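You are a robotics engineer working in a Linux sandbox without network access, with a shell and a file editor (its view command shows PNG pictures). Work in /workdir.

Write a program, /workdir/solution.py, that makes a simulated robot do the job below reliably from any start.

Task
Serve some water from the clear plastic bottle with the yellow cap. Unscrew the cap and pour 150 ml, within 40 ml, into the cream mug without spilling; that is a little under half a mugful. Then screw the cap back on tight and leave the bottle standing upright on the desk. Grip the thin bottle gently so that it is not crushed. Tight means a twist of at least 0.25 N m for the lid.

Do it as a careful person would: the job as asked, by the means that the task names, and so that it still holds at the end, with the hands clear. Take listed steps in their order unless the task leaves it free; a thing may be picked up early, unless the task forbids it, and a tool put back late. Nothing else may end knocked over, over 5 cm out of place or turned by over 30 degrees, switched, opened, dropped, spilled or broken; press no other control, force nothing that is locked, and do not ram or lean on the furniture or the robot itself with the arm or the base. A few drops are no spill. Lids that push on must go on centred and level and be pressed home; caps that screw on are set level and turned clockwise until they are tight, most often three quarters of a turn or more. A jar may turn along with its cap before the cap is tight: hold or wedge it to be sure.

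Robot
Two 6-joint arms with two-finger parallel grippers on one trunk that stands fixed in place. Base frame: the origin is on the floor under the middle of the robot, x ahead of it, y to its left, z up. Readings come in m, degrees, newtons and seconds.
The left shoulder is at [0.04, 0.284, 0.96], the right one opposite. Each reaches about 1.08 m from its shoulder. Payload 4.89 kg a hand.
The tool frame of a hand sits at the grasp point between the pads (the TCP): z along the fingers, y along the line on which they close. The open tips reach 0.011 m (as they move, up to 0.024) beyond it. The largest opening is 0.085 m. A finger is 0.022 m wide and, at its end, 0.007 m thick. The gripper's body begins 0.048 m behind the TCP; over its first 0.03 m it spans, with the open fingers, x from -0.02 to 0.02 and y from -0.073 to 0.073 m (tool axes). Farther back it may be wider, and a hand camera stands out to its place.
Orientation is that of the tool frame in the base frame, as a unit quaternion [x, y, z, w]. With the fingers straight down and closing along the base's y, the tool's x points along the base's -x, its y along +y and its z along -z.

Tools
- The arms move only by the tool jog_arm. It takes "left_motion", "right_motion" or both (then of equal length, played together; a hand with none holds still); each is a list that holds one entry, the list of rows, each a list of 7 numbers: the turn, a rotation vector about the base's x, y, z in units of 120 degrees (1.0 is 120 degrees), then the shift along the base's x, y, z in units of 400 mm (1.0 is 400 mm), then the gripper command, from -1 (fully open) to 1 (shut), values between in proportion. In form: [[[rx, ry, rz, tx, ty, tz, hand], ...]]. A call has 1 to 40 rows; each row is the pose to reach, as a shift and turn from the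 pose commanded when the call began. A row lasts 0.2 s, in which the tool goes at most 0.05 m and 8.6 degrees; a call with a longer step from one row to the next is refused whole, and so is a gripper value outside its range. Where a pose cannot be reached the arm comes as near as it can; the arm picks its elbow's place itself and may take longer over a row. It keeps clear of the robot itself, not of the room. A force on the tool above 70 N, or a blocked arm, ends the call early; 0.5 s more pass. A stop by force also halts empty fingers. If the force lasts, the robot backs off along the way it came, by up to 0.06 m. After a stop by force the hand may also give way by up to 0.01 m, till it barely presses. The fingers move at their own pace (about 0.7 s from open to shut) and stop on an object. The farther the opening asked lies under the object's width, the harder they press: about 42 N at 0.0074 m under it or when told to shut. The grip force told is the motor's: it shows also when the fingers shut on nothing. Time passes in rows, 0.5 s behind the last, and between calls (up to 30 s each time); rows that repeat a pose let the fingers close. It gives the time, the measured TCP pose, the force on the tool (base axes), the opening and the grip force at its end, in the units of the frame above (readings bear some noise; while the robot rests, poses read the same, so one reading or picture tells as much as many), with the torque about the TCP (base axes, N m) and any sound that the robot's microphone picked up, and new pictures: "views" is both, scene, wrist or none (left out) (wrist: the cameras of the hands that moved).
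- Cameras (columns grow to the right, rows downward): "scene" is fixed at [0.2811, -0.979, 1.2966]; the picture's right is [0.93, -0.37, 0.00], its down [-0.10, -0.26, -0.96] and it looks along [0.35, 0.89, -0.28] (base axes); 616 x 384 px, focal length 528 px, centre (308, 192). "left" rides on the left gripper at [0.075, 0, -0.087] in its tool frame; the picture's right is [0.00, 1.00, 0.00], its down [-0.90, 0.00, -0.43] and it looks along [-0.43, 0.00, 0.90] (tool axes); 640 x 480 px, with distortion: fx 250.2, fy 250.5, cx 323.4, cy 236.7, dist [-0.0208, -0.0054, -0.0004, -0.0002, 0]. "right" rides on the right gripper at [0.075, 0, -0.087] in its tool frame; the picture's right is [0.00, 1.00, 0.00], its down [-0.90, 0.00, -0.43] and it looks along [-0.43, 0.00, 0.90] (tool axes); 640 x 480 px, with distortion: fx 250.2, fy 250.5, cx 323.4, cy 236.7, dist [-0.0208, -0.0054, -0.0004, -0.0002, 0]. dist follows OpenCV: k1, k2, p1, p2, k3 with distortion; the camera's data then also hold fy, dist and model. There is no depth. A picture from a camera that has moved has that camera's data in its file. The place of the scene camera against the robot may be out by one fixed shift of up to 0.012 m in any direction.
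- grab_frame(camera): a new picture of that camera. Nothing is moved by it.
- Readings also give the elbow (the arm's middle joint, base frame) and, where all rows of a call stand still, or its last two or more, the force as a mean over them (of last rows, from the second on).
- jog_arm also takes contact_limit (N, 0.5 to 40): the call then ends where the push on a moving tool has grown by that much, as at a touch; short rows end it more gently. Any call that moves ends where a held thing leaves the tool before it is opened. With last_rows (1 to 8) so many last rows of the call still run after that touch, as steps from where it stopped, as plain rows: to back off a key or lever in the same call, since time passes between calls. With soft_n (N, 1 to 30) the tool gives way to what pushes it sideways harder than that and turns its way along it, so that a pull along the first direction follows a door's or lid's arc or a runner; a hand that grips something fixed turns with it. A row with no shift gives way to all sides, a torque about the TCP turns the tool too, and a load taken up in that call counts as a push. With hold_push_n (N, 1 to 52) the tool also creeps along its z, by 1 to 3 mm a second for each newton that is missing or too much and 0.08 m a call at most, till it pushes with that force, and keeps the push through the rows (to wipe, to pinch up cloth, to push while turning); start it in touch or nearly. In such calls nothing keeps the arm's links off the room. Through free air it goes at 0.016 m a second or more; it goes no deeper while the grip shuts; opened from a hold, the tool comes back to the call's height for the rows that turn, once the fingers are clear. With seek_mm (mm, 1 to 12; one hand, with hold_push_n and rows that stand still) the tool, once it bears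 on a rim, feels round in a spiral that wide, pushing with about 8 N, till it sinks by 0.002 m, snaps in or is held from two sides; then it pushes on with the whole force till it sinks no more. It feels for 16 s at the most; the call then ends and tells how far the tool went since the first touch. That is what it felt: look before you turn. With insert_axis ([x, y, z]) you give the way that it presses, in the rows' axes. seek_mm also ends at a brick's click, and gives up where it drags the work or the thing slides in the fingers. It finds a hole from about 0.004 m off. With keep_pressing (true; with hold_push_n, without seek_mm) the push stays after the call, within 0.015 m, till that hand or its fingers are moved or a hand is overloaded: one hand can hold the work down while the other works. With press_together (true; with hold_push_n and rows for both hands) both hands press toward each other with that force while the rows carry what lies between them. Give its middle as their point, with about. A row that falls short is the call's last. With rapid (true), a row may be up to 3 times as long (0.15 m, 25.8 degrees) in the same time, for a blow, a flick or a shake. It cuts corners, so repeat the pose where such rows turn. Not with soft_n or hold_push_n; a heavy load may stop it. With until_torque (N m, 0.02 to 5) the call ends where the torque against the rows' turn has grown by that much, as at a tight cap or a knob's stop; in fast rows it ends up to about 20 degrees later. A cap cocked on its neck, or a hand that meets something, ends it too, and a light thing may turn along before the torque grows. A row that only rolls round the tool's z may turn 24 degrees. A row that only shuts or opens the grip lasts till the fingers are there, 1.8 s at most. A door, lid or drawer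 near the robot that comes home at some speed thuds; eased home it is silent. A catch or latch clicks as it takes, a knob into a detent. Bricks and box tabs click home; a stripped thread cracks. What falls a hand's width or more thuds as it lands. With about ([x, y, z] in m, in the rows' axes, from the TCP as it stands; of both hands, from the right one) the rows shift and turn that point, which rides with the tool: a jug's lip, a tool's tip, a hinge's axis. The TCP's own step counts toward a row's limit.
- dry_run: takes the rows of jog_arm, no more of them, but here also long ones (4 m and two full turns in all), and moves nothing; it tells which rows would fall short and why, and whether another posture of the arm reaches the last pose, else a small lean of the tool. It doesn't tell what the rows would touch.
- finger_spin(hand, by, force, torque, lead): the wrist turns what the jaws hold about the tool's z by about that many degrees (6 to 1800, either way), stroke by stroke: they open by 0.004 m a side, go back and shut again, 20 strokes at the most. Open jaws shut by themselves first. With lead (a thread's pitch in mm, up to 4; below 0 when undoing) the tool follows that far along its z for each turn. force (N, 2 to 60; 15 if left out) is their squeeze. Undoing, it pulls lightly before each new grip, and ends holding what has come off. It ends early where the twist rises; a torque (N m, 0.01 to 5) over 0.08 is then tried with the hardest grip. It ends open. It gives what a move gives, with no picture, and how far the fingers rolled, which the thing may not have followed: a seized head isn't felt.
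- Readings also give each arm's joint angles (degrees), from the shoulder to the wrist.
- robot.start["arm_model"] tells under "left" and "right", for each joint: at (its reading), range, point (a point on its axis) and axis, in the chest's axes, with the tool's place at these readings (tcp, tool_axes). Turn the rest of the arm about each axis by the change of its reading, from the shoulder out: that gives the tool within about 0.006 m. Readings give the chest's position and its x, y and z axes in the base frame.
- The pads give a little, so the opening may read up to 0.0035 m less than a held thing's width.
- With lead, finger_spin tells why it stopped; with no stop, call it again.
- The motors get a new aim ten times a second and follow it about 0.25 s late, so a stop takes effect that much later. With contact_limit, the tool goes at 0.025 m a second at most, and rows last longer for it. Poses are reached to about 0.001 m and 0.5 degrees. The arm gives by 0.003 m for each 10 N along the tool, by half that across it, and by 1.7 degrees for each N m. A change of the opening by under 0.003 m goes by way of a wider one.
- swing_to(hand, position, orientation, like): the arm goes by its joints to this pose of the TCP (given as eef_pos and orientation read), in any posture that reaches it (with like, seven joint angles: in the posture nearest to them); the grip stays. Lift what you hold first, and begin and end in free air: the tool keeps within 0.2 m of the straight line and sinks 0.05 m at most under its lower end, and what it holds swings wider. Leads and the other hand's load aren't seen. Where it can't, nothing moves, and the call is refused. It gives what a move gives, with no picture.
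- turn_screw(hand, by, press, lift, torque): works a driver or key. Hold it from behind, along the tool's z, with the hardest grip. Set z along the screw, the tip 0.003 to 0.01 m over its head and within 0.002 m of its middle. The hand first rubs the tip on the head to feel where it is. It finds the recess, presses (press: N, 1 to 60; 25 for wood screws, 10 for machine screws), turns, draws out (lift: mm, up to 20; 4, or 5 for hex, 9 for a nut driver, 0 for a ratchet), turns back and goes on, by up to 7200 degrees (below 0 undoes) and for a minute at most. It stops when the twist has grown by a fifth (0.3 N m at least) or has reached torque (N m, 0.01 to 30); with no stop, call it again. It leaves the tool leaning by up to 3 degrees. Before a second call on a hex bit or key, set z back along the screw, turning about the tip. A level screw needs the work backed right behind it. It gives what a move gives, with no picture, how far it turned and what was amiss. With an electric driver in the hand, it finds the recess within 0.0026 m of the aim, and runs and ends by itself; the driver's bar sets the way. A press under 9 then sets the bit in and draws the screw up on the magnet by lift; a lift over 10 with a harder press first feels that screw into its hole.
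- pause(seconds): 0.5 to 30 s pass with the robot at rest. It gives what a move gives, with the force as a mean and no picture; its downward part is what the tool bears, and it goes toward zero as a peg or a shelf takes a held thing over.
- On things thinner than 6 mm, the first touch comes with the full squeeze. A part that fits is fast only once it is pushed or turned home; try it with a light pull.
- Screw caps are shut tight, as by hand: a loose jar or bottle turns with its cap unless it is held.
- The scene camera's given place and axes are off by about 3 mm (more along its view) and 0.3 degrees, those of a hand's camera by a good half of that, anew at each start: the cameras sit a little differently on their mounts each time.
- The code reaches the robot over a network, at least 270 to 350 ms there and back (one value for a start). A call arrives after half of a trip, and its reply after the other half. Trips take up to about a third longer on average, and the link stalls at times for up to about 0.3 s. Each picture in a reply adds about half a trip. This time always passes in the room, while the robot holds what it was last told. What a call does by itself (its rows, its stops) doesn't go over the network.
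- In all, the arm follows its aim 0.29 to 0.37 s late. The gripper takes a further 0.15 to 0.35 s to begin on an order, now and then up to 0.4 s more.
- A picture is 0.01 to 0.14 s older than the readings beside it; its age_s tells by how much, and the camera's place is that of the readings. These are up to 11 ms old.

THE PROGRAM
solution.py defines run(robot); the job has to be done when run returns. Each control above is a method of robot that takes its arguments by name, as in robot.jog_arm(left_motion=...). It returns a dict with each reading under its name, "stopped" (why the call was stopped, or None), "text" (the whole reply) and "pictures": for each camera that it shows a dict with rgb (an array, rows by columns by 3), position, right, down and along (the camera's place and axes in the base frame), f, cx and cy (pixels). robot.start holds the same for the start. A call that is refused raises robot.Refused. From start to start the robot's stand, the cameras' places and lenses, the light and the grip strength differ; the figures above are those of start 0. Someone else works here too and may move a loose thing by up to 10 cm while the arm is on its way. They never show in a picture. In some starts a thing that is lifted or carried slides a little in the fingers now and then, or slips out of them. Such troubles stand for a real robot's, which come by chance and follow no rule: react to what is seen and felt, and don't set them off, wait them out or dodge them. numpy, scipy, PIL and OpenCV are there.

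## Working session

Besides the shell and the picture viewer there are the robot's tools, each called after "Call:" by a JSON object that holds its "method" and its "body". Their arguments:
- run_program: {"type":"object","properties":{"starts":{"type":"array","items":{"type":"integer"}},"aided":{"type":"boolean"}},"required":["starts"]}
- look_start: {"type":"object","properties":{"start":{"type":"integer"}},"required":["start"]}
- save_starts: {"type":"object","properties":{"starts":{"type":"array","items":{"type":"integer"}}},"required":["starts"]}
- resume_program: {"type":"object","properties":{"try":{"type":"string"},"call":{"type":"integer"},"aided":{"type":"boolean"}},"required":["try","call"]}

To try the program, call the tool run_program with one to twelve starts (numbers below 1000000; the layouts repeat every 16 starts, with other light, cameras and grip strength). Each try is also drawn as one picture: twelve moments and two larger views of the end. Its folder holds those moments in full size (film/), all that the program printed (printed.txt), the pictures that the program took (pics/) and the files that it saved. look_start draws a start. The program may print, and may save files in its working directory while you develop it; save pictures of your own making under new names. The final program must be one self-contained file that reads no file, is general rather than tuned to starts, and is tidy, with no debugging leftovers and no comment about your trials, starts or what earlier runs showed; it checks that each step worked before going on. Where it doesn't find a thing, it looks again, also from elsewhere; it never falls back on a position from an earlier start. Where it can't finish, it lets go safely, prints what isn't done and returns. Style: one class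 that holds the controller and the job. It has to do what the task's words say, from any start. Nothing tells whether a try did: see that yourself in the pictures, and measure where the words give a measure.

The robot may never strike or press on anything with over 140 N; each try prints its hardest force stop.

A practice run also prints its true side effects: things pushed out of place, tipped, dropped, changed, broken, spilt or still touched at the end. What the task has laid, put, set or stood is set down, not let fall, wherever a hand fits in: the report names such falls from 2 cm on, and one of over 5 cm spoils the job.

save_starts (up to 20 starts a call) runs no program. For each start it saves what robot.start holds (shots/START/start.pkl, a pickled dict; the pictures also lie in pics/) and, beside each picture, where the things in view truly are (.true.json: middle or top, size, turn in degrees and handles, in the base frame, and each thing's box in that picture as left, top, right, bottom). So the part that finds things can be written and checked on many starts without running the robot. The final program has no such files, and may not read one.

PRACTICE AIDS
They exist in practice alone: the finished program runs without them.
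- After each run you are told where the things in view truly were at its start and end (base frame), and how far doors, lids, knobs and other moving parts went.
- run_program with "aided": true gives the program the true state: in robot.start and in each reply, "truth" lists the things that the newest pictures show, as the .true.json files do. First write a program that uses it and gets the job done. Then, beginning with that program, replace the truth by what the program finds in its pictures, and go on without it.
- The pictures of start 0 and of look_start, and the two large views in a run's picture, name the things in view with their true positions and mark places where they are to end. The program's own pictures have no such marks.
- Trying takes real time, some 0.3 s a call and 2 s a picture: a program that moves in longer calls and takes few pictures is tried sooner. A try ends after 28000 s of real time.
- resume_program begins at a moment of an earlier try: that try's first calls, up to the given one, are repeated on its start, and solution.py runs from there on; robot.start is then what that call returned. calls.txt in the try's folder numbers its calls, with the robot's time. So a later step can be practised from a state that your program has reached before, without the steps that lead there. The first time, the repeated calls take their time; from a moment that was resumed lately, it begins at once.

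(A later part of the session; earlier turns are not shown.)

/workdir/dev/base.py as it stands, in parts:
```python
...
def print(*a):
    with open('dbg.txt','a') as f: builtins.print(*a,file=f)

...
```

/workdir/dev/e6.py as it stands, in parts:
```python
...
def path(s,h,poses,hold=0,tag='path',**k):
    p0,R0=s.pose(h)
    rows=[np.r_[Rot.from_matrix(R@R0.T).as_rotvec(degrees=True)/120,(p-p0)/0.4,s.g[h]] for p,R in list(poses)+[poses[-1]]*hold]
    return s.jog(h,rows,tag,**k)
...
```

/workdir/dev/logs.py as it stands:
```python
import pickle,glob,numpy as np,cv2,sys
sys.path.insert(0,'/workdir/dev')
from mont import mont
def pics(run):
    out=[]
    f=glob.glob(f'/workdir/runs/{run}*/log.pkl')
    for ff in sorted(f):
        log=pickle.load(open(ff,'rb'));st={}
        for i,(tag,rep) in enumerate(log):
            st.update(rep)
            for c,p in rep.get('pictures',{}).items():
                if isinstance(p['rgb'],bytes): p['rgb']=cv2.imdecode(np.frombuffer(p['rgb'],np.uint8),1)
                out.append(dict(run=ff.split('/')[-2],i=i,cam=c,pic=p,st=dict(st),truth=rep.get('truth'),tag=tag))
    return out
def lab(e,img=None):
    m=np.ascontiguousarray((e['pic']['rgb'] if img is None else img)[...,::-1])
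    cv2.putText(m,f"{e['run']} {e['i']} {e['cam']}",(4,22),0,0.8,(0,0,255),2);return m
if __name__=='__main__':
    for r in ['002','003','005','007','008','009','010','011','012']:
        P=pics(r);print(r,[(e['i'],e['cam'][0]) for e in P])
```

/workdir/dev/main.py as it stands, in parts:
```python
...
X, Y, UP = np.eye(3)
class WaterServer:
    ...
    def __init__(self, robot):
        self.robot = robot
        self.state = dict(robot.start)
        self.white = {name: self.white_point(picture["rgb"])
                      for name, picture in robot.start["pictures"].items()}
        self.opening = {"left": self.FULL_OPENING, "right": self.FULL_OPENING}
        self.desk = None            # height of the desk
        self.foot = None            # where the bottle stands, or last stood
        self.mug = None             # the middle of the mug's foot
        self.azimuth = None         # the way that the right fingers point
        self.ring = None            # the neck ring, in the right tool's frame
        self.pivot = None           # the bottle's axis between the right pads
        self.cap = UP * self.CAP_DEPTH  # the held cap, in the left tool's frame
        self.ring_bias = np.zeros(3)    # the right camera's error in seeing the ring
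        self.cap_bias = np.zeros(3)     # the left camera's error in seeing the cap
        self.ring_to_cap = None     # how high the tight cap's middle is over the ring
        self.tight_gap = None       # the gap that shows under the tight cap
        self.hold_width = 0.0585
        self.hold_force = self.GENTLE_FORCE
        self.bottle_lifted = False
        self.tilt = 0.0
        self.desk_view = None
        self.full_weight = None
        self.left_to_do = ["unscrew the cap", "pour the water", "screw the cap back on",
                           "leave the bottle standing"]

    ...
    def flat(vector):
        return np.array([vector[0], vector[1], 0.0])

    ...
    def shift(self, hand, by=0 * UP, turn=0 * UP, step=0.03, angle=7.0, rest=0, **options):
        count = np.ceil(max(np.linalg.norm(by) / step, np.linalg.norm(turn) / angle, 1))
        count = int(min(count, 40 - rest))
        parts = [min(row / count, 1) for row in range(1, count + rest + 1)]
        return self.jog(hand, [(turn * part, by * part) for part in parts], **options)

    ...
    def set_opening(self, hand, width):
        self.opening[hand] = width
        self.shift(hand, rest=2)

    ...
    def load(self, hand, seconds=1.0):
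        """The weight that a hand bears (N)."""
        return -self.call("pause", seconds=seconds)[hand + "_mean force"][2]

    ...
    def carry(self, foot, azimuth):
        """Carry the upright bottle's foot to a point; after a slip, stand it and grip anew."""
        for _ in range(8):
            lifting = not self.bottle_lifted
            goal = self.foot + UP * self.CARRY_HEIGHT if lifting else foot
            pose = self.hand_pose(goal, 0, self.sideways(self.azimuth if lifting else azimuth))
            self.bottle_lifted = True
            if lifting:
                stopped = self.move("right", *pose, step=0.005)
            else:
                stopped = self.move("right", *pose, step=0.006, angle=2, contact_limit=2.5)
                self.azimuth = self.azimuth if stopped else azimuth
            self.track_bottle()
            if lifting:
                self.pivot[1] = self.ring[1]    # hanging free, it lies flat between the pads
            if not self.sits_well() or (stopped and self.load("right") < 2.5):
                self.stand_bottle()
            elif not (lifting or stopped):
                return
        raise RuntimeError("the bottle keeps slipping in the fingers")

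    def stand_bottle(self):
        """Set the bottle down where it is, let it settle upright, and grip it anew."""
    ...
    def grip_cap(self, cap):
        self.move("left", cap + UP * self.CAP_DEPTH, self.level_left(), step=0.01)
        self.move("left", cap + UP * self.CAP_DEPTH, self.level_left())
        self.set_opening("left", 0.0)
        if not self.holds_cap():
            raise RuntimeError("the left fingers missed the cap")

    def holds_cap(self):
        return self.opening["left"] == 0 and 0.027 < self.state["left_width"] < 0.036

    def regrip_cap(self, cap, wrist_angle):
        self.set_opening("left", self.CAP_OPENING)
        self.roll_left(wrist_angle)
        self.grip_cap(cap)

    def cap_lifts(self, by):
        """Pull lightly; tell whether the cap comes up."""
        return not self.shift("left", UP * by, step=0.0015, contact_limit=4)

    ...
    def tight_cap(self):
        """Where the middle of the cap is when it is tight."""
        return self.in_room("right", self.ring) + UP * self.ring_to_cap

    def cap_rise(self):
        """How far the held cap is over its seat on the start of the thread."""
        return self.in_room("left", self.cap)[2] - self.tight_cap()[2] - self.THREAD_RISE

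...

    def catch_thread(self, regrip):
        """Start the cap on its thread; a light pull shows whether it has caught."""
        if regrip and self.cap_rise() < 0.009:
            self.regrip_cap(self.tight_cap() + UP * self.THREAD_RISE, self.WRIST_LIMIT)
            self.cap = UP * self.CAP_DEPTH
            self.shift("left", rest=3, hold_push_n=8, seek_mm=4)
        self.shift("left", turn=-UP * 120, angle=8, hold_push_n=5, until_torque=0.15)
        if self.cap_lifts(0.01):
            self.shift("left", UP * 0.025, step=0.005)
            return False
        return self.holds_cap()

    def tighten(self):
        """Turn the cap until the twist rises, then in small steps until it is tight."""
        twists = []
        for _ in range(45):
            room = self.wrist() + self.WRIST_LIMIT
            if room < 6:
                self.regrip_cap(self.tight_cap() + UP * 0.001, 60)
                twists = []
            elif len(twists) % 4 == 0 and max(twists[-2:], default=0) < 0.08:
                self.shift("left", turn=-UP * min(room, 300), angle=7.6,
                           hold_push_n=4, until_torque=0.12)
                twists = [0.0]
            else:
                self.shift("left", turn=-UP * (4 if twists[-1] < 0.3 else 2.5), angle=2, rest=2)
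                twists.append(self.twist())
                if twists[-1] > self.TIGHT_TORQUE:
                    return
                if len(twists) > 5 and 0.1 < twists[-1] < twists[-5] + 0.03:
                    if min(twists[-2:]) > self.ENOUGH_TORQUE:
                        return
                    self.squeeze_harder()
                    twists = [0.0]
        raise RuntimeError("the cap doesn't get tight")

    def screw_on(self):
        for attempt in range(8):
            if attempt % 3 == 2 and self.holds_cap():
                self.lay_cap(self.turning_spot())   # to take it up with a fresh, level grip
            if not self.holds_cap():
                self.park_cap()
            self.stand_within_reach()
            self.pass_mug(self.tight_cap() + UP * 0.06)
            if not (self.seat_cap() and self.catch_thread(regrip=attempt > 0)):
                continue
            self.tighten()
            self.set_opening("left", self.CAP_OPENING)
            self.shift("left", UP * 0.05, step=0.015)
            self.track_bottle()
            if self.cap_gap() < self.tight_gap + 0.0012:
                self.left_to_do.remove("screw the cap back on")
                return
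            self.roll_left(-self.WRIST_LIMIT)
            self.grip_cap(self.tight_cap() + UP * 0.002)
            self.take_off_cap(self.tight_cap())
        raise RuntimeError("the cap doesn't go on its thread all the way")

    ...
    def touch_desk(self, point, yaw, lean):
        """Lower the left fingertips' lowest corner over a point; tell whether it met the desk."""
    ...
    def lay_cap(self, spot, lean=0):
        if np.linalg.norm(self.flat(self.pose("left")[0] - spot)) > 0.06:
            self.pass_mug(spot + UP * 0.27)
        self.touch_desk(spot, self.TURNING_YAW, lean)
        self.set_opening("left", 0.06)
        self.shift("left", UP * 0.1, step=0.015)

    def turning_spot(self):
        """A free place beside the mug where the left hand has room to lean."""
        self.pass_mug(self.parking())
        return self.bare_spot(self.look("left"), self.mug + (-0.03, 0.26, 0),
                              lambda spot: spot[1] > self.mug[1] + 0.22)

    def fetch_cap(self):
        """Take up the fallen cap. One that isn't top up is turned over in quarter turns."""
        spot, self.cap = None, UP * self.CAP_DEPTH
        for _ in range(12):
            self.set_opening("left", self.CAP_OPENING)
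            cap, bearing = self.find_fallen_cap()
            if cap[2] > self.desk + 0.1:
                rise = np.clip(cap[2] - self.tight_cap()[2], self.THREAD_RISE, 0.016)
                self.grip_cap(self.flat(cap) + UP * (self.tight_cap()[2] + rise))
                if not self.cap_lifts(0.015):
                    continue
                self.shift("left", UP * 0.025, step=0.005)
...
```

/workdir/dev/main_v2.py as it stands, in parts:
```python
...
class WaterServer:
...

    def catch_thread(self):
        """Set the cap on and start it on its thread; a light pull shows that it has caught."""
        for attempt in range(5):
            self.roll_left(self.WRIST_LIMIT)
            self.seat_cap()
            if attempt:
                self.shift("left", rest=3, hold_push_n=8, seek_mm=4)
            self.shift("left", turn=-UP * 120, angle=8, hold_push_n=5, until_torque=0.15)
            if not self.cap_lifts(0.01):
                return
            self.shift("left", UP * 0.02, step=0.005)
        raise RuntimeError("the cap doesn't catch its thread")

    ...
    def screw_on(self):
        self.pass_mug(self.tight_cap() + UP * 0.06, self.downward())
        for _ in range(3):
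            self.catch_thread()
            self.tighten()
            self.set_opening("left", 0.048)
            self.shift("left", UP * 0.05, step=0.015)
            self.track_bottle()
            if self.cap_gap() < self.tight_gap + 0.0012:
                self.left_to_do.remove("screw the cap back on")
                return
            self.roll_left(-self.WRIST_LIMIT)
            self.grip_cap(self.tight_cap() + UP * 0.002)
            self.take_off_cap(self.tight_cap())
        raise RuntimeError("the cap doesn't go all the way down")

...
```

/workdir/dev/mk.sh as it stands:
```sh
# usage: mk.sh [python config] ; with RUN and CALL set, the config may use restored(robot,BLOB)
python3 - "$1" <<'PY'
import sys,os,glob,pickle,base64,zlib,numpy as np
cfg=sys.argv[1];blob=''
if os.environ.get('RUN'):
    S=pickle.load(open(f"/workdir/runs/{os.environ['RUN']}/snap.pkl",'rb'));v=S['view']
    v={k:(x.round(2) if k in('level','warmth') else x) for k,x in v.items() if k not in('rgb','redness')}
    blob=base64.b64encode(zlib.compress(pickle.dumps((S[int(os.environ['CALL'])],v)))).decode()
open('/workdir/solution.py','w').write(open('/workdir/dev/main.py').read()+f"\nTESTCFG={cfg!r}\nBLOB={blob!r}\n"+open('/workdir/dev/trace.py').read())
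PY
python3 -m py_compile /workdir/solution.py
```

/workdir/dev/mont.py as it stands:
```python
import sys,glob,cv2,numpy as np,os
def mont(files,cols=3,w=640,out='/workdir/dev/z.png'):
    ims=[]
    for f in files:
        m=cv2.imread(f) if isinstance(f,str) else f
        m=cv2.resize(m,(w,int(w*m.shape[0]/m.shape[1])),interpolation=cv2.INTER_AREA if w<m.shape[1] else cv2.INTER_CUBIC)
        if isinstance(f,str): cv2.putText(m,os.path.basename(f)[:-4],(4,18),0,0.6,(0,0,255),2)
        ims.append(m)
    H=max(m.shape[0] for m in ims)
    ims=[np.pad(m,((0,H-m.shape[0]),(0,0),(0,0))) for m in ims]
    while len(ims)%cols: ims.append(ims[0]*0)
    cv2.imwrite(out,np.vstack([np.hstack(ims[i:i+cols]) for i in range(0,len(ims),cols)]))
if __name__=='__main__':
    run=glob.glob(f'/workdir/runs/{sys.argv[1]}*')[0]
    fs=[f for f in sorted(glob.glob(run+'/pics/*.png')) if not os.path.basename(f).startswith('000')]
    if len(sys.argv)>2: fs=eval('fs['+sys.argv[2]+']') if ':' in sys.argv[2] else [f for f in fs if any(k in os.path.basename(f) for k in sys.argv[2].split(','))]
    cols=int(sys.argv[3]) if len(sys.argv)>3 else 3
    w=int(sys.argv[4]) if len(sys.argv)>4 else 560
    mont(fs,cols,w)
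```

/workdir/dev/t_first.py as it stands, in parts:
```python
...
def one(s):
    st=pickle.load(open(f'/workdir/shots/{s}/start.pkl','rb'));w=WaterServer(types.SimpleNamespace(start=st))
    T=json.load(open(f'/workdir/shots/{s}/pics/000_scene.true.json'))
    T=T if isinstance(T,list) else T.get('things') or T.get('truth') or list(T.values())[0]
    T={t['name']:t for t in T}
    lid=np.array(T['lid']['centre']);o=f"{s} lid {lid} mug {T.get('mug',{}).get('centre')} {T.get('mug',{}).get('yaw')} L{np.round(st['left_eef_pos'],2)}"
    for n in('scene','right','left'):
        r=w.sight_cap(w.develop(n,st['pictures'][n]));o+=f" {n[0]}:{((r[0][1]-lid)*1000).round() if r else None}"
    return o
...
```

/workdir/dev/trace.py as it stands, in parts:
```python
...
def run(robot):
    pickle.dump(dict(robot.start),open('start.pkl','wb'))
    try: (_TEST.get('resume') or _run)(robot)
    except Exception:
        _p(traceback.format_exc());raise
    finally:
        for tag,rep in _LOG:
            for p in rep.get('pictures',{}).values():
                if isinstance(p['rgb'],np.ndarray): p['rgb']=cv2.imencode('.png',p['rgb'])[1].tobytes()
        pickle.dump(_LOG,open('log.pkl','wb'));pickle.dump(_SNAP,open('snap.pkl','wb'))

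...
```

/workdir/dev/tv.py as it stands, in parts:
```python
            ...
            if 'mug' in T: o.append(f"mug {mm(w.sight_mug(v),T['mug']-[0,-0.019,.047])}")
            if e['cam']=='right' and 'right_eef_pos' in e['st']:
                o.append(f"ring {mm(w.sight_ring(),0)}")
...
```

```bash
cd /workdir; python3 - <<'E'
s=open('dev/main.py').read()
def rep(a,b):
    global s
    assert s.count(a)==1,a
    s=s.replace(a,b)
rep("self.hold_width = 0.0585","self.hold_width = 0.059")
rep("if min(twists[-2:]) > self.ENOUGH_TORQUE:","if sorted(twists)[-2] > self.ENOUGH_TORQUE:")
open('dev/main.py','w').write(s)
import glob,pickle,json,numpy as np,re
out=[]
for f in glob.glob('shots/*/start.pkl')+glob.glob('runs/*/start.pkl'):
    st=pickle.load(open(f,'rb'))
    if st['time_s']>1: continue
    y0=None
    if f.startswith('shots'):
        T=json.load(open(f.replace('start.pkl','pics/000_scene.true.json')));T=T if isinstance(T,list) else T.get('things') or list(T.values())[0]
        y0=[t for t in T if t['name']=='lid'][0]['centre'][1]
    else:
        m=re.search(r'note_bottle \[(.*?),(.*?),',open(f.replace('start.pkl','dbg.txt')).read());y0=round(float(m.group(2))/1000,2)
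    R=np.array(st['right_eef_pos']);out.append((round(y0+0.11-R[1],3),f.split('/')[1],y0,R.round(2).tolist(),np.round(st['left_eef_pos'],2).tolist()))
for o in sorted(out)[:8]: print(o)
print(len(out),np.min([o[3] for o in out],0),np.max([o[3] for o in out],0))
E
```

```text
(np.float64(0.245), '030_start37', -0.12, [0.54, -0.25, 1.12], [0.45, 0.15, 1.2])
(np.float64(0.266), '019_start14', -0.05, [0.52, -0.21, 1.17], [0.53, 0.18, 1.13])
(np.float64(0.266), '14', -0.05, [0.52, -0.21, 1.17], [0.53, 0.18, 1.13])
(np.float64(0.268), '019_start11', -0.05, [0.52, -0.21, 1.12], [0.53, 0.19, 1.1])
(np.float64(0.268), '11', -0.05, [0.52, -0.21, 1.12], [0.53, 0.19, 1.1])
(np.float64(0.274), '026_start24', -0.05, [0.52, -0.21, 1.16], [0.61, 0.27, 1.1])
(np.float64(0.279), '507', -0.05, [0.52, -0.22, 1.13], [0.46, 0.11, 1.2])
(np.float64(0.28), '019_start21', -0.05, [0.52, -0.22, 1.11], [0.51, 0.23, 1.17])
76 [ 0.45 -0.35  1.09] [ 0.65 -0.14  1.2 ]
```

```bash
cd /workdir; python3 - <<'E'
s=open('dev/main.py').read()
def rep(a,b):
    global s
    assert s.count(a)==1,a
    s=s.replace(a,b)
rep('''(stopped and self.load("right") < 2.5):
                self.stand_bottle()''','''(stopped and self.load("right") < 2.5):
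                print("The bottle slid in the fingers; standing it to grip it anew.")
                self.stand_bottle()''')
rep('''        spot, self.cap = None, UP * self.CAP_DEPTH
''','''        print("The cap is not in the fingers; fetching it.")
        spot, self.cap = None, UP * self.CAP_DEPTH
''')
rep('''        """Turn the cap until the twist rises, then in small steps until it is tight."""''','''        """Turn the cap until the twist rises, then in small steps; give the twist reached."""''')
rep('''                if twists[-1] > self.TIGHT_TORQUE:
                    return
''','''                if twists[-1] > self.TIGHT_TORQUE:
                    return twists[-1]
''')
rep('''> self.ENOUGH_TORQUE:
                        return
''','''> self.ENOUGH_TORQUE:
                        return max(twists)
''')
rep('''            self.tighten()
''','''            twist = self.tighten()
''')
rep('''                self.left_to_do.remove("screw the cap back on")
''','''                print(f"Tightened the cap with {twist:.2f} N m.")
                self.left_to_do.remove("screw the cap back on")
''')
open('dev/main.py','w').write(s)
E
sed -n '/def twist/,$p' dev/main.py | sed -n '/def take_off_cap/,/def find_fallen_cap/p' | head -30; sed -n '/def fetch_cap/,/the pour$/p' dev/main.py; awk 'length>100' dev/main.py; python3 - <<'E'
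import ast,re
src=open('/workdir/dev/main.py').read();t=ast.parse(src);c=[n for n in t.body if isinstance(n,ast.ClassDef)][0]
names=[n.name for n in c.body if isinstance(n,ast.FunctionDef)]+[x.id for n in c.body if isinstance(n,ast.Assign) for tg in n.targets for x in ast.walk(tg) if isinstance(x,ast.Name)]
print('unused',[n for n in names if len(re.findall(r'\b'+n+r'\b',src))<2])
for f in c.body:
    if isinstance(f,ast.FunctionDef):
        st={x.id for x in ast.walk(f) if isinstance(x,ast.Name) and isinstance(x.ctx,ast.Store)};ld={x.id for x in ast.walk(f) if isinstance(x,ast.Name) and isinstance(x.ctx,ast.Load)}
        if st-ld-{'_'}: print(f.name,st-ld)
at={x.attr for x in ast.walk(t) if isinstance(x,ast.Attribute) and isinstance(x.value,ast.Name) and x.value.id in('self','cls') and isinstance(x.ctx,ast.Load)}
ws={x.attr for x in ast.walk(t) if isinstance(x,ast.Attribute) and isinstance(x.ctx,ast.Store)}
print('undefined',at-set(names)-ws,'never read',ws-at);print(len(src.split('\n')),re.findall(r'open\(|truth|pickle|import \w+',src))
E
```

```text
    def take_off_cap(self, cap):
        for _ in range(4):
            while self.wrist() < self.WRIST_LIMIT - 35:
                self.shift("left", turn=UP * 33, angle=3, rest=1)
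                if abs(self.twist()) < 0.25:
                    break
                self.squeeze_harder()
            angle = self.WRIST_LIMIT - self.wrist()
            self.shift("left", UP * self.THREAD_PITCH * angle / 360, UP * angle, angle=12)
            if self.cap_lifts(0.015):
                self.shift("left", UP * 0.025, step=0.005)
                return
            self.regrip_cap(cap + UP * 0.002, 0)
        raise RuntimeError("the cap doesn't come off")

    def track_cap(self):
        """See how the cap sits in the left fingers, as it may slide; False if it is gone."""
        seen = self.sight_held_cap(self.CAP) if self.holds_cap() else None
        if seen is not None:
            self.cap = (seen - self.cap_bias) * (1, 0, 1)
        return self.holds_cap()

    def parking(self):
        """The place beside the mug where the left hand waits and has the mug in view."""
        return self.mug + (-0.02, 0.17, 0.28)

    def pass_mug(self, position):
        """Take the left hand to a place, past the mug on the robot's side and never over it."""
        now = self.pose("left")[0]
        height = max(position[2], now[2], self.desk + 0.27)
    def fetch_cap(self):
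        """Take up the fallen cap. One that isn't top up is turned over in quarter turns."""
        print("The cap is not in the fingers; fetching it.")
        spot, self.cap = None, UP * self.CAP_DEPTH
        for _ in range(12):
            self.set_opening("left", self.CAP_OPENING)
            cap, bearing = self.find_fallen_cap()
            if cap[2] > self.desk + 0.1:
                rise = np.clip(cap[2] - self.tight_cap()[2], self.THREAD_RISE, 0.016)
                self.grip_cap(self.flat(cap) + UP * (self.tight_cap()[2] + rise))
                if not self.cap_lifts(0.015):
                    continue
                self.shift("left", UP * 0.025, step=0.005)
                return
            self.make_room(cap)
            self.pass_mug(self.flat(cap) + UP * (self.desk + 0.27))
            view = self.look("left")
            self.note_mug(view)
            yaw = self.yaw_to_take(view, cap, bearing)
            self.move("left", cap + UP * 0.12, self.downward(yaw))
            view = self.look("left")
            cap, bearing = self.sight_fallen_cap(view)
            yaw = yaw if bearing is None else self.yaw_to_take(view, cap, bearing)
            if cap is None or self.mug_in_way(view, cap, yaw) > 0.005:
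                continue
            top_up = bearing is None and self.shows_top(view, cap)
            to_edge = (bearing is None and not top_up
                       and spot is not None and np.linalg.norm(cap - spot) < 0.04)
            cap = cap - self.pose("left")[1] @ (self.cap_bias * (1, 1, 0))
            if self.touch_desk(cap, yaw, 32 if to_edge else 0):
                self.shift("left", UP * 0.003)
                self.set_opening("left", 0.0)
            self.shift("left", UP * 0.05, step=0.005)
            if not self.holds_cap():
                continue
            if top_up:
                return
            spot = self.turning_spot() if spot is None else spot
            self.lay_cap(spot, -58 if to_edge or bearing is not None else 0)
        raise RuntimeError("the fallen cap can't be taken up")

    # ------------------------------------------------------------ the pour
unused ['__init__']
undefined set() never read set()
1099 ['import cv2', 'import numpy', 'import least_squares', 'import Rotation']
```

```bash
cd /workdir; python3 - <<'E'
s=open('dev/main.py').read()
a='''            if self.touch_desk(cap, yaw, 32 if to_edge else 0):
                self.shift("left", UP * 0.003)
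                self.set_opening("left", 0.0)
            self.shift("left", UP * 0.05, step=0.005)
            if not self.holds_cap():
                continue
'''
b='''            if not self.touch_desk(cap, yaw, 32 if to_edge else 0):
                continue
            self.shift("left", UP * 0.003)
            self.set_opening("left", 0.0)
            if not self.holds_cap():
                continue
            self.shift("left", UP * 0.05, step=0.005)
'''
assert a in s;open('dev/main.py','w').write(s.replace(a,b))
E
cat > dev/drop2.cfg <<'E'
import os
_n=int(''.join(c for c in os.getcwd().split('start')[-1] if c.isdigit()))
_TEST['drop']=('take_off_cap',_n%3*2,0.02)
E
bash dev/mk.sh "$(cat dev/drop2.cfg)"
```

```text
(no output)
```

Call:
{"method": "run_program", "body": {"starts": [42,43,44,45,46,47], "aided": true}}

```text
start 42: the program ran to its end; ended at 308 s after 144 calls; force stops 0; side effects: none; picture: runs/031_start42/film.png
truly, at the start (base frame, m): water bottle middle [0.8, 0.0, 0.856], turned 0.0 degrees; mug middle [0.74, 0.212, 0.797], turned -90.0 degrees; lid middle [0.8, 0.0, 0.96], turned 0.0 degrees
truly, at the end (base frame, m): water bottle middle [0.732, 0.06, 0.856], turned -9.0 degrees; mug middle [0.74, 0.212, 0.797], turned -90.0 degrees; tape end middle [0.927, -0.121, 0.756], slid to 0.0 (shut 0.0, open 0.09); tape spindle middle [0.972, 0.037, 0.787], turned 90.0 degrees; empty tape core middle [0.972, 0.033, 0.787], turned 100.0 degrees; tape dispenser middle [0.962, 0.037, 0.776], turned -90.0 degrees; clear tape roll middle [0.951, -0.122, 0.756], turned -90.0 degrees
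truly, parts that move: tape end slides from 0 (shut) to 90 (open) mm: 0 at the start, 0 to 0 on the way, 0 at the end; cable flap turns from 0 (shut) to 100 (open) degrees: 27 at the start, 27 to 27 on the way, 27 at the end; front right aerial turns from 0 (shut) to -75 (open) degrees: -16.2 at the start, -16.2 to -16.2 on the way, -16.2 at the end; router power button slides from 0 (shut) to 2 (open) mm: -0 at the start, -0 to -0 on the way, -0 at the end; right aerial turns from 0 (shut) to -75 (open) degrees: -5.1 at the start, -5.1 to -5.1 on the way, -5.1 at the end; rear right aerial turns from 0 (shut) to 75 (open) degrees: 8.5 at the start, 8.5 to 8.5 on the way, 8.5 at the end
The cap is not in the fingers; fetching it.
Poured 144 ml.
Stopping: the left fingers missed the cap.
Not done: screw the cap back on.

start 43: the program ran to its end; ended at 367 s after 169 calls; force stops 0; side effects: none; picture: runs/031_start43/film.png
truly, at the start (base frame, m): water bottle middle [0.8, -0.05, 0.856], turned 0.0 degrees; mug middle [0.74, 0.162, 0.797], turned -90.0 degrees; lid middle [0.8, -0.05, 0.96], turned 0.0 degrees
truly, at the end (base frame, m): water bottle middle [0.698, 0.014, 0.856], turned -10.0 degrees; mug middle [0.74, 0.162, 0.797], turned -90.0 degrees; lid middle [0.698, 0.014, 0.96], turned -151.0 degrees; tape end middle [0.927, -0.171, 0.756], slid to 0.0 (shut 0.0, open 0.09); tape dispenser middle [0.962, -0.013, 0.776], turned -90.0 degrees; empty tape core middle [0.972, -0.017, 0.787], turned 100.0 degrees; tape spindle middle [0.972, -0.013, 0.787], turned 90.0 degrees; clear tape roll middle [0.951, -0.172, 0.756], turned -90.0 degrees
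truly, parts that move: tape end slides from 0 (shut) to 90 (open) mm: 0 at the start, 0 to 0 on the way, 0 at the end; cable flap turns from 0 (shut) to 100 (open) degrees: 27 at the start, 27 to 27 on the way, 27 at the end; front right aerial turns from 0 (shut) to -75 (open) degrees: -16.2 at the start, -16.2 to -16.2 on the way, -16.2 at the end; right aerial turns from 0 (shut) to -75 (open) degrees: -5.1 at the start, -5.1 to -5.1 on the way, -5.1 at the end; router power button slides from 0 (shut) to 2 (open) mm: -0 at the start, -0 to -0 on the way, -0 at the end; rear right aerial turns from 0 (shut) to 75 (open) degrees: 8.5 at the start, 8.5 to 8.5 on the way, 8.5 at the end
The bottle slid in the fingers; standing it to grip it anew.
The cap is not in the fingers; fetching it.
Poured 145 ml.
Tightened the cap with 0.47 N m.
Done.

start 44: the program ran to its end; ended at 333 s after 151 calls; force stops 0; side effects: none; picture: runs/031_start44/film.png
truly, at the start (base frame, m): water bottle middle [0.8, 0.0, 0.856], turned 0.0 degrees; mug middle [0.74, 0.212, 0.797], turned -90.0 degrees; lid middle [0.8, 0.0, 0.96], turned 0.0 degrees
truly, at the end (base frame, m): water bottle middle [0.717, 0.042, 0.856], turned -11.0 degrees; mug middle [0.74, 0.212, 0.797], turned -90.0 degrees; lid middle [0.717, 0.042, 0.96], turned -150.0 degrees; tape end middle [0.927, -0.121, 0.756], slid to 0.0 (shut 0.0, open 0.09); clear tape roll middle [0.951, -0.122, 0.756], turned -90.0 degrees; tape dispenser middle [0.962, 0.037, 0.776], turned -90.0 degrees; empty tape core middle [0.972, 0.033, 0.787], turned 100.0 degrees; tape spindle middle [0.972, 0.037, 0.787], turned 90.0 degrees
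truly, parts that move: tape end slides from 0 (shut) to 90 (open) mm: 0 at the start, 0 to 0 on the way, 0 at the end; cable flap turns from 0 (shut) to 100 (open) degrees: 27 at the start, 27 to 27 on the way, 27 at the end; front right aerial turns from 0 (shut) to -75 (open) degrees: -16.2 at the start, -16.2 to -16.2 on the way, -16.2 at the end; router power button slides from 0 (shut) to 2 (open) mm: -0 at the start, -0 to -0 on the way, -0 at the end; right aerial turns from 0 (shut) to -75 (open) degrees: -5.1 at the start, -5.1 to -5.1 on the way, -5.1 at the end; rear right aerial turns from 0 (shut) to 75 (open) degrees: 8.5 at the start, 8.5 to 8.5 on the way, 8.5 at the end
The cap is not in the fingers; fetching it.
Poured 153 ml.
Tightened the cap with 0.41 N m.
Done.

start 45: the program ran to its end; ended at 332 s after 160 calls; force stops 0; side effects: none; picture: runs/031_start45/film.png
truly, at the start (base frame, m): water bottle middle [0.8, -0.05, 0.856], turned 0.0 degrees; mug middle [0.74, 0.162, 0.797], turned -90.0 degrees; lid middle [0.8, -0.05, 0.96], turned 0.0 degrees
truly, at the end (base frame, m): water bottle middle [0.711, 0.021, 0.856], turned -1.0 degrees; mug middle [0.74, 0.162, 0.797], turned -90.0 degrees; lid middle [0.711, 0.021, 0.96], turned -141.0 degrees; tape end middle [0.927, -0.171, 0.756], slid to 0.0 (shut 0.0, open 0.09); tape dispenser middle [0.962, -0.013, 0.776], turned -90.0 degrees; empty tape core middle [0.972, -0.016, 0.787], turned 100.0 degrees; tape spindle middle [0.972, -0.013, 0.787], turned 90.0 degrees; clear tape roll middle [0.951, -0.172, 0.756], turned -90.0 degrees
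truly, parts that move: tape end slides from 0 (shut) to 90 (open) mm: 0 at the start, 0 to 0 on the way, 0 at the end; cable flap turns from 0 (shut) to 100 (open) degrees: 27 at the start, 27 to 27 on the way, 27 at the end; front right aerial turns from 0 (shut) to -75 (open) degrees: -16.2 at the start, -16.2 to -16.2 on the way, -16.2 at the end; router power button slides from 0 (shut) to 2 (open) mm: -0 at the start, -0 to -0 on the way, -0 at the end; right aerial turns from 0 (shut) to -75 (open) degrees: -5.1 at the start, -5.1 to -5.1 on the way, -5.1 at the end; rear right aerial turns from 0 (shut) to 75 (open) degrees: 8.5 at the start, 8.5 to 8.5 on the way, 8.5 at the end
The cap is not in the fingers; fetching it.
Poured 164 ml.
Tightened the cap with 0.42 N m.
Done.

start 46: the program ran to its end; ended at 348 s after 149 calls; force stops 0; side effects: none; picture: runs/031_start46/film.png
truly, at the start (base frame, m): water bottle middle [0.8, -0.05, 0.856], turned 0.0 degrees; mug middle [0.74, 0.162, 0.797], turned -90.0 degrees; lid middle [0.8, -0.05, 0.96], turned 0.0 degrees
truly, at the end (base frame, m): water bottle middle [0.701, 0.012, 0.856], turned 0.0 degrees; mug middle [0.74, 0.162, 0.797], turned -90.0 degrees; lid middle [0.701, 0.012, 0.96], turned -143.0 degrees; tape end middle [0.927, -0.171, 0.756], slid to 0.0 (shut 0.0, open 0.09); tape dispenser middle [0.962, -0.013, 0.776], turned -90.0 degrees; empty tape core middle [0.972, -0.016, 0.787], turned 100.0 degrees; tape spindle middle [0.972, -0.013, 0.787], turned 90.0 degrees; clear tape roll middle [0.951, -0.172, 0.756], turned -90.0 degrees
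truly, parts that move: tape end slides from 0 (shut) to 90 (open) mm: 0 at the start, 0 to 0 on the way, 0 at the end; cable flap turns from 0 (shut) to 100 (open) degrees: 27 at the start, 27 to 27 on the way, 27 at the end; front right aerial turns from 0 (shut) to -75 (open) degrees: -16.2 at the start, -16.2 to -16.2 on the way, -16.2 at the end; right aerial turns from 0 (shut) to -75 (open) degrees: -5.1 at the start, -5.1 to -5.1 on the way, -5.1 at the end; router power button slides from 0 (shut) to 2 (open) mm: -0 at the start, -0 to -0 on the way, -0 at the end; rear right aerial turns from 0 (shut) to 75 (open) degrees: 8.5 at the start, 8.5 to 8.5 on the way, 8.5 at the end
The cap is not in the fingers; fetching it.
Poured 137 ml.
Tightened the cap with 0.40 N m.
Done.

start 47: the program ran to its end; ended at 330 s after 150 calls; force stops 0; side effects: none; picture: runs/031_start47/film.png
truly, at the start (base frame, m): water bottle middle [0.8, -0.05, 0.856], turned 0.0 degrees; mug middle [0.74, 0.162, 0.797], turned -90.0 degrees; lid middle [0.8, -0.05, 0.96], turned 0.0 degrees
truly, at the end (base frame, m): water bottle middle [0.708, 0.009, 0.856], turned -11.0 degrees; mug middle [0.74, 0.162, 0.797], turned -90.0 degrees; lid middle [0.708, 0.009, 0.96], turned -154.0 degrees; tape end middle [0.927, -0.171, 0.756], slid to 0.0 (shut 0.0, open 0.09); tape dispenser middle [0.962, -0.013, 0.776], turned -90.0 degrees; empty tape core middle [0.972, -0.017, 0.787], turned 100.0 degrees; tape spindle middle [0.972, -0.013, 0.787], turned 90.0 degrees; clear tape roll middle [0.951, -0.172, 0.756], turned -90.0 degrees
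truly, parts that move: tape end slides from 0 (shut) to 90 (open) mm: 0 at the start, 0 to 0 on the way, 0 at the end; cable flap turns from 0 (shut) to 100 (open) degrees: 27 at the start, 27 to 27 on the way, 27 at the end; front right aerial turns from 0 (shut) to -75 (open) degrees: -16.2 at the start, -16.2 to -16.2 on the way, -16.2 at the end; router power button slides from 0 (shut) to 2 (open) mm: -0 at the start, -0 to -0 on the way, -0 at the end; right aerial turns from 0 (shut) to -75 (open) degrees: -5.1 at the start, -5.1 to -5.1 on the way, -5.1 at the end; rear right aerial turns from 0 (shut) to 75 (open) degrees: 8.5 at the start, 8.5 to 8.5 on the way, 8.5 at the end
The cap is not in the fingers; fetching it.
Poured 153 ml.
Tightened the cap with 0.42 N m.
Done.
```

```bash
cd /workdir; awk '/DROP/{f=1} f' runs/031_start42/dbg.txt | cut -c1-190 | sed -n '1,16p'; echo ...; awk '/screw_on|seat_cap/{f=1} f' runs/031_start42/dbg.txt | cut -c1-200 | head -44; for s in 43 44 45 46 47; do grep "shows_top\|sight_held_cap" runs/031_start$s/dbg.txt | sed -n 2,3p | cut -c1-160; done; python3 - <<'E'
import sys;sys.path.insert(0,'/workdir/dev')
from logs import *
P=[e for e in pics('031_start42') if e['i']>52 and (e['cam']=='left')]
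mont([lab(e) for e in (P[:2]+P[-4:])],3,480)
E
```

```text
DROP ('take_off_cap', 0, 0.02) run/run/run/try_steps/unscrew/take_off_cap/shift 5
#54 t=97 unscrew/take_off_cap/shift L [733.6, 60.1, 1016.9] F[0.4, -0.1, 0.7] T-0.06 w34.8 g0.1 j168 rg16.1  
#55 t=99 unscrew/take_off_cap/shift L [733.5, 60.1, 1016.9] F[0.1, -0.03, -0.17] T-0.01 w0.0 g37.1 j168 rg15.2  
#56 t=102 fetch_cap/set_opening/shift L [733.5, 60.1, 1016.9] F[-0.25, -0.18, 0.04] T0.01 w48.4 g0.3 j168 rg15.3  
#57 t=104 pass_mug/roll_left/shift L [734.5, 60.6, 1016.8] F[0.7, -0.2, -0.1] T0.02 w48.4 g0.0 j20 rg15.5  
#58 t=106 pass_mug/move/shift L [733.3, 62.6, 1030.9] F[0.6, -0.4, -0.3] T0.0 w48.4 g0.1 j18 rg16.1  
    @59 sight_fallen_cap None None lid:[735.0, 62.0, 964.0] yaw -29.0 tilt 27
    @59 shows_top True lid:[735.0, 62.0, 964.0] yaw -29.0 tilt 27
#60 t=110 grip_cap/move/shift L [732.1, 60.0, 974.8] F[0.2, -0.6, 0.1] T0.0 w48.4 g0.1 j18 rg15.8  
#61 t=111 grip_cap/move/shift L [733.2, 61.8, 978.1] F[-0.5, -0.4, -0.5] T0.02 w48.4 g0.0 j18 rg15.8  
#62 t=113 grip_cap/set_opening/shift L [733.1, 61.7, 978.5] F[0.13, -0.02, 0.32] T-0.01 w33.3 g46.5 j18 rg16.0  
#63 t=116 fetch_cap/cap_lifts/shift L [732.2, 61.5, 994.5] F[0.5, 0.3, 0.9] T-0.02 w33.3 g46.7 j18 rg16.1  
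#64 t=118 park_cap/fetch_cap/shift L [731.3, 60.6, 1020.6] F[-0.4, 1.1, -0.1] T0.03 w33.3 g46.4 j18 rg15.7  
#65 t=121 pass_mug/move/shift L [660.4, 231.8, 1032.1] F[-0.5, -0.8, -0.6] T-0.02 w32.8 g47.2 j6 rg16.0  
#66 t=123 pass_mug/move/shift L [721.5, 402.6, 1029.7] F[-0.2, -0.4, -0.7] T0.0 w32.8 g46.9 j-10 rg15.9  
    @67 sight_mug [739.7, 228.7, 750.4] mug:[740.0, 212.0, 797.0] yaw -90.0 tilt 0
...
#119 t=262 seat_cap/roll_left/shift L [731.4, 58.7, 1018.5] F[0.2, -0.7, -0.4] T0.0 w32.8 g47.1 j168 rg13.1  
    @120 sight_held_cap [-8.0, 0.2, 28.2] bias [2.5, 0.2, -0.5] true [-1.3, 0.4, 15.5] lid:[730.0, 59.0, 1003.0] yaw 120.0 tilt 24
#121 t=264 seat_cap/move/shift L [742.4, 54.0, 1024.0] F[-1.2, 0.6, 0.2] T0.01 w32.8 g46.7 j168 rg13.0  
    @122 sight_held_cap None bias [2.5, 0.2, -0.5] true [-1.7, -0.2, 15.0] lid:[741.0, 55.0, 1009.0] yaw 120.0 tilt 24
#123 t=266 seat_cap/move/shift L [741.3, 53.9, 1014.7] F[0.8, 0.3, -0.3] T-0.06 w32.8 g46.5 j168 rg13.1  
#124 t=270 screw_on/seat_cap/shift L [741.6, 54.0, 990.2] F[-0.6, 0.3, 0.9] T-0.06 w32.8 g46.5 j168 rg13.2 STOP row 14: touch 
#125 t=274 screw_on/catch_thread/shift L [740.7, 54.1, 990.0] F[-4.1, 0.7, 5.1] T0.05 w32.7 g46.9 j48 rg10.9  
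#126 t=277 catch_thread/cap_lifts/shift L [741.1, 54.0, 997.7] F[-0.4, 0.2, -0.2] T0.02 w32.7 g46.7 j48 rg9.9  
#127 t=279 screw_on/catch_thread/shift L [741.5, 54.8, 1023.3] F[0.2, -1.1, -0.3] T0.01 w32.7 g46.7 j48 rg10.1  
#128 t=281 pass_mug/move/shift L [732.6, 58.2, 1022.0] F[0.4, -0.6, -0.1] T-0.04 w32.7 g46.8 j18 rg10.1  
#129 t=284 seat_cap/roll_left/shift L [733.7, 58.0, 1021.6] F[-0.4, -0.3, -0.5] T-0.03 w32.1 g47.1 j168 rg9.1  
    @130 sight_held_cap None bias [2.5, 0.2, -0.5] true [-2.0, -0.1, 14.6] lid:[732.0, 59.0, 1007.0] yaw 120.0 tilt 22
#131 t=286 seat_cap/move/shift L [740.5, 55.0, 1023.1] F[0.4, -0.1, -0.5] T-0.03 w32.1 g46.6 j168 rg9.7  
    @132 sight_held_cap [-6.9, -0.9, 24.3] bias [2.5, 0.2, -0.5] true [-1.8, -0.1, 14.1] lid:[739.0, 56.0, 1009.0] yaw 120.0 tilt 22
#133 t=288 seat_cap/move/shift L [740.2, 53.9, 1010.9] F[0.3, 0.1, 0.1] T-0.03 w32.1 g46.6 j168 rg10.0  
#134 t=292 screw_on/seat_cap/shift L [740.7, 55.4, 989.6] F[1.4, -0.6, 0.9] T0.0 w32.1 g46.4 j168 rg9.4 STOP row 14: touch 
#135 t=294 regrip_cap/set_opening/shift L [740.0, 54.4, 989.7] F[-0.07, 0.03, 0.3] T0.01 w48.4 g0.1 j168 rg9.1  
#136 t=295 regrip_cap/roll_left/shift L [740.0, 54.4, 989.6] F[-1.0, 0.0, 1.0] T-0.01 w48.4 g0.0 j168 rg9.6  
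#137 t=296 grip_cap/move/shift L [732.6, 59.3, 977.3] F[0.1, 0.3, 0.7] T0.0 w48.4 g0.1 j168 rg9.8  
#138 t=297 grip_cap/move/shift L [731.5, 58.8, 976.9] F[-0.2, 0.2, 0.5] T-0.02 w48.4 g0.0 j168 rg9.2  
#139 t=300 grip_cap/set_opening/shift L [731.4, 59.1, 977.0] F[-0.12, 1.65, 0.54] T-0.04 w24.5 g46.5 j168 rg11.0  
#140 t=302 clear_left/set_opening/shift L [731.4, 58.9, 976.2] F[-0.07, 0.41, 0.47] T0.01 w47.8 g0.1 j168 rg9.7  
#141 t=303 try_steps/clear_left/shift L [729.9, 59.6, 1025.6] F[0.5, -0.3, 0.6] T-0.03 w47.8 g0.1 j168 rg8.6  
#142 t=305 clear_right/set_opening/shift R [730.0, 57.9, 862.1] F[0.17, 0.05, -0.37] T0.0 w85.1 g0.1 j0  
#143 t=307 try_steps/clear_right/shift R [631.8, -11.1, 863.0] F[-0.3, -1.1, 0.4] T0.03 w85.1 g0.1 j0  
    @78 shows_top True lid:[710.0, 21.0, 963.0] yaw -32.0 tilt 0
    @86 shows_top True lid:[709.0, 20.0, 963.0] yaw -32.0 tilt 0
    @59 shows_top True lid:[719.0, 41.0, 963.0] yaw -26.0 tilt 0
    @67 shows_top True lid:[719.0, 40.0, 963.0] yaw -26.0 tilt 0
    @62 shows_top True lid:[711.0, 20.0, 963.0] yaw -25.0 tilt 0
    @70 shows_top True lid:[710.0, 20.0, 963.0] yaw -25.0 tilt 0
    @61 shows_top True lid:[702.0, 10.0, 963.0] yaw -26.0 tilt 0
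    @69 shows_top True lid:[702.0, 9.0, 963.0] yaw -26.0 tilt 0
    @60 shows_top True lid:[703.0, 8.0, 963.0] yaw -28.0 tilt 0
    @68 shows_top True lid:[703.0, 9.0, 963.0] yaw -29.0 tilt 0
```

View /workdir/dev/z.png

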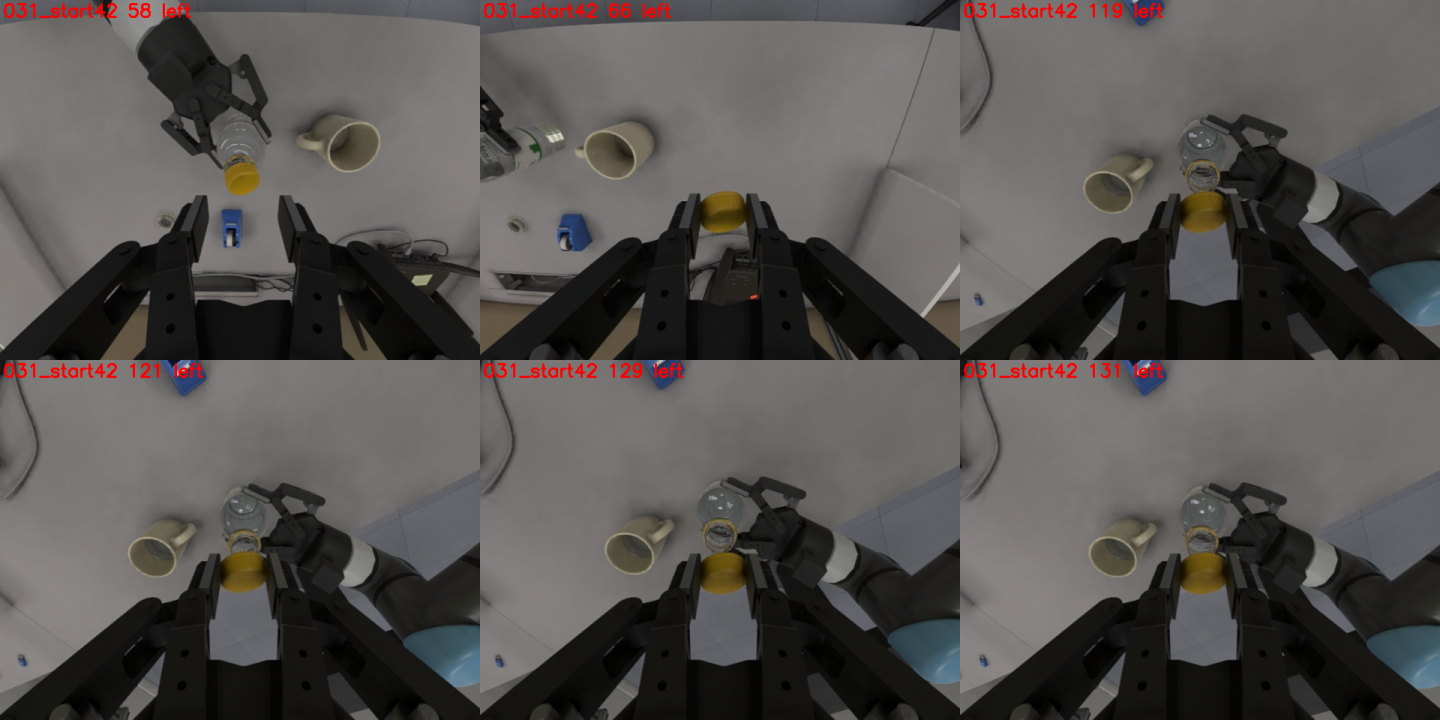

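```bash
cd /workdir; python3 - <<'E'
s=open('dev/main.py').read()
def rep(a,b):
    global s
    assert s.count(a)==1,a
    s=s.replace(a,b)
rep('''    def catch_thread(self, regrip):''','''    def catch_thread(self):''')
rep('''        if regrip and self.cap_rise() < 0.009:
            self.regrip_cap(self.tight_cap() + UP * self.THREAD_RISE, self.WRIST_LIMIT)
            self.cap = UP * self.CAP_DEPTH
            self.shift("left", rest=3, hold_push_n=8, seek_mm=4)
''','')
rep('''        for attempt in range(8):
            if attempt % 3 == 2 and self.holds_cap():''','''        for attempt in range(6):
            if attempt > 1 and self.holds_cap():''')
rep("self.catch_thread(regrip=attempt > 0)","self.catch_thread()")
rep('''            if cap[2] > self.desk + 0.1:
                rise = np.clip(cap[2] - self.tight_cap()[2], self.THREAD_RISE, 0.016)
                self.grip_cap(self.flat(cap) + UP * (self.tight_cap()[2] + rise))
                if not self.cap_lifts(0.015):
                    continue
                self.shift("left", UP * 0.025, step=0.005)
                return
''','''            if cap[2] > self.desk + 0.1:
                self.take_from_neck(cap)
                continue
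''')
rep('''    def fetch_cap(self):''','''    def take_from_neck(self, cap):
        """Move a cap that lies on the neck, perhaps askew, to the desk, where it settles level."""
        rise = np.clip(cap[2] - self.tight_cap()[2], self.THREAD_RISE, 0.016)
        self.grip_cap(self.flat(cap) + UP * (self.tight_cap()[2] + rise))
        if self.cap_lifts(0.015):
            self.shift("left", UP * 0.025, step=0.005)
            self.lay_cap(self.turning_spot())

    def fetch_cap(self):''')
open('dev/main.py','w').write(s)
E
awk 'length>100' dev/main.py; bash dev/mk.sh "$(cat dev/drop2.cfg)"
```

```text
(no output)
```

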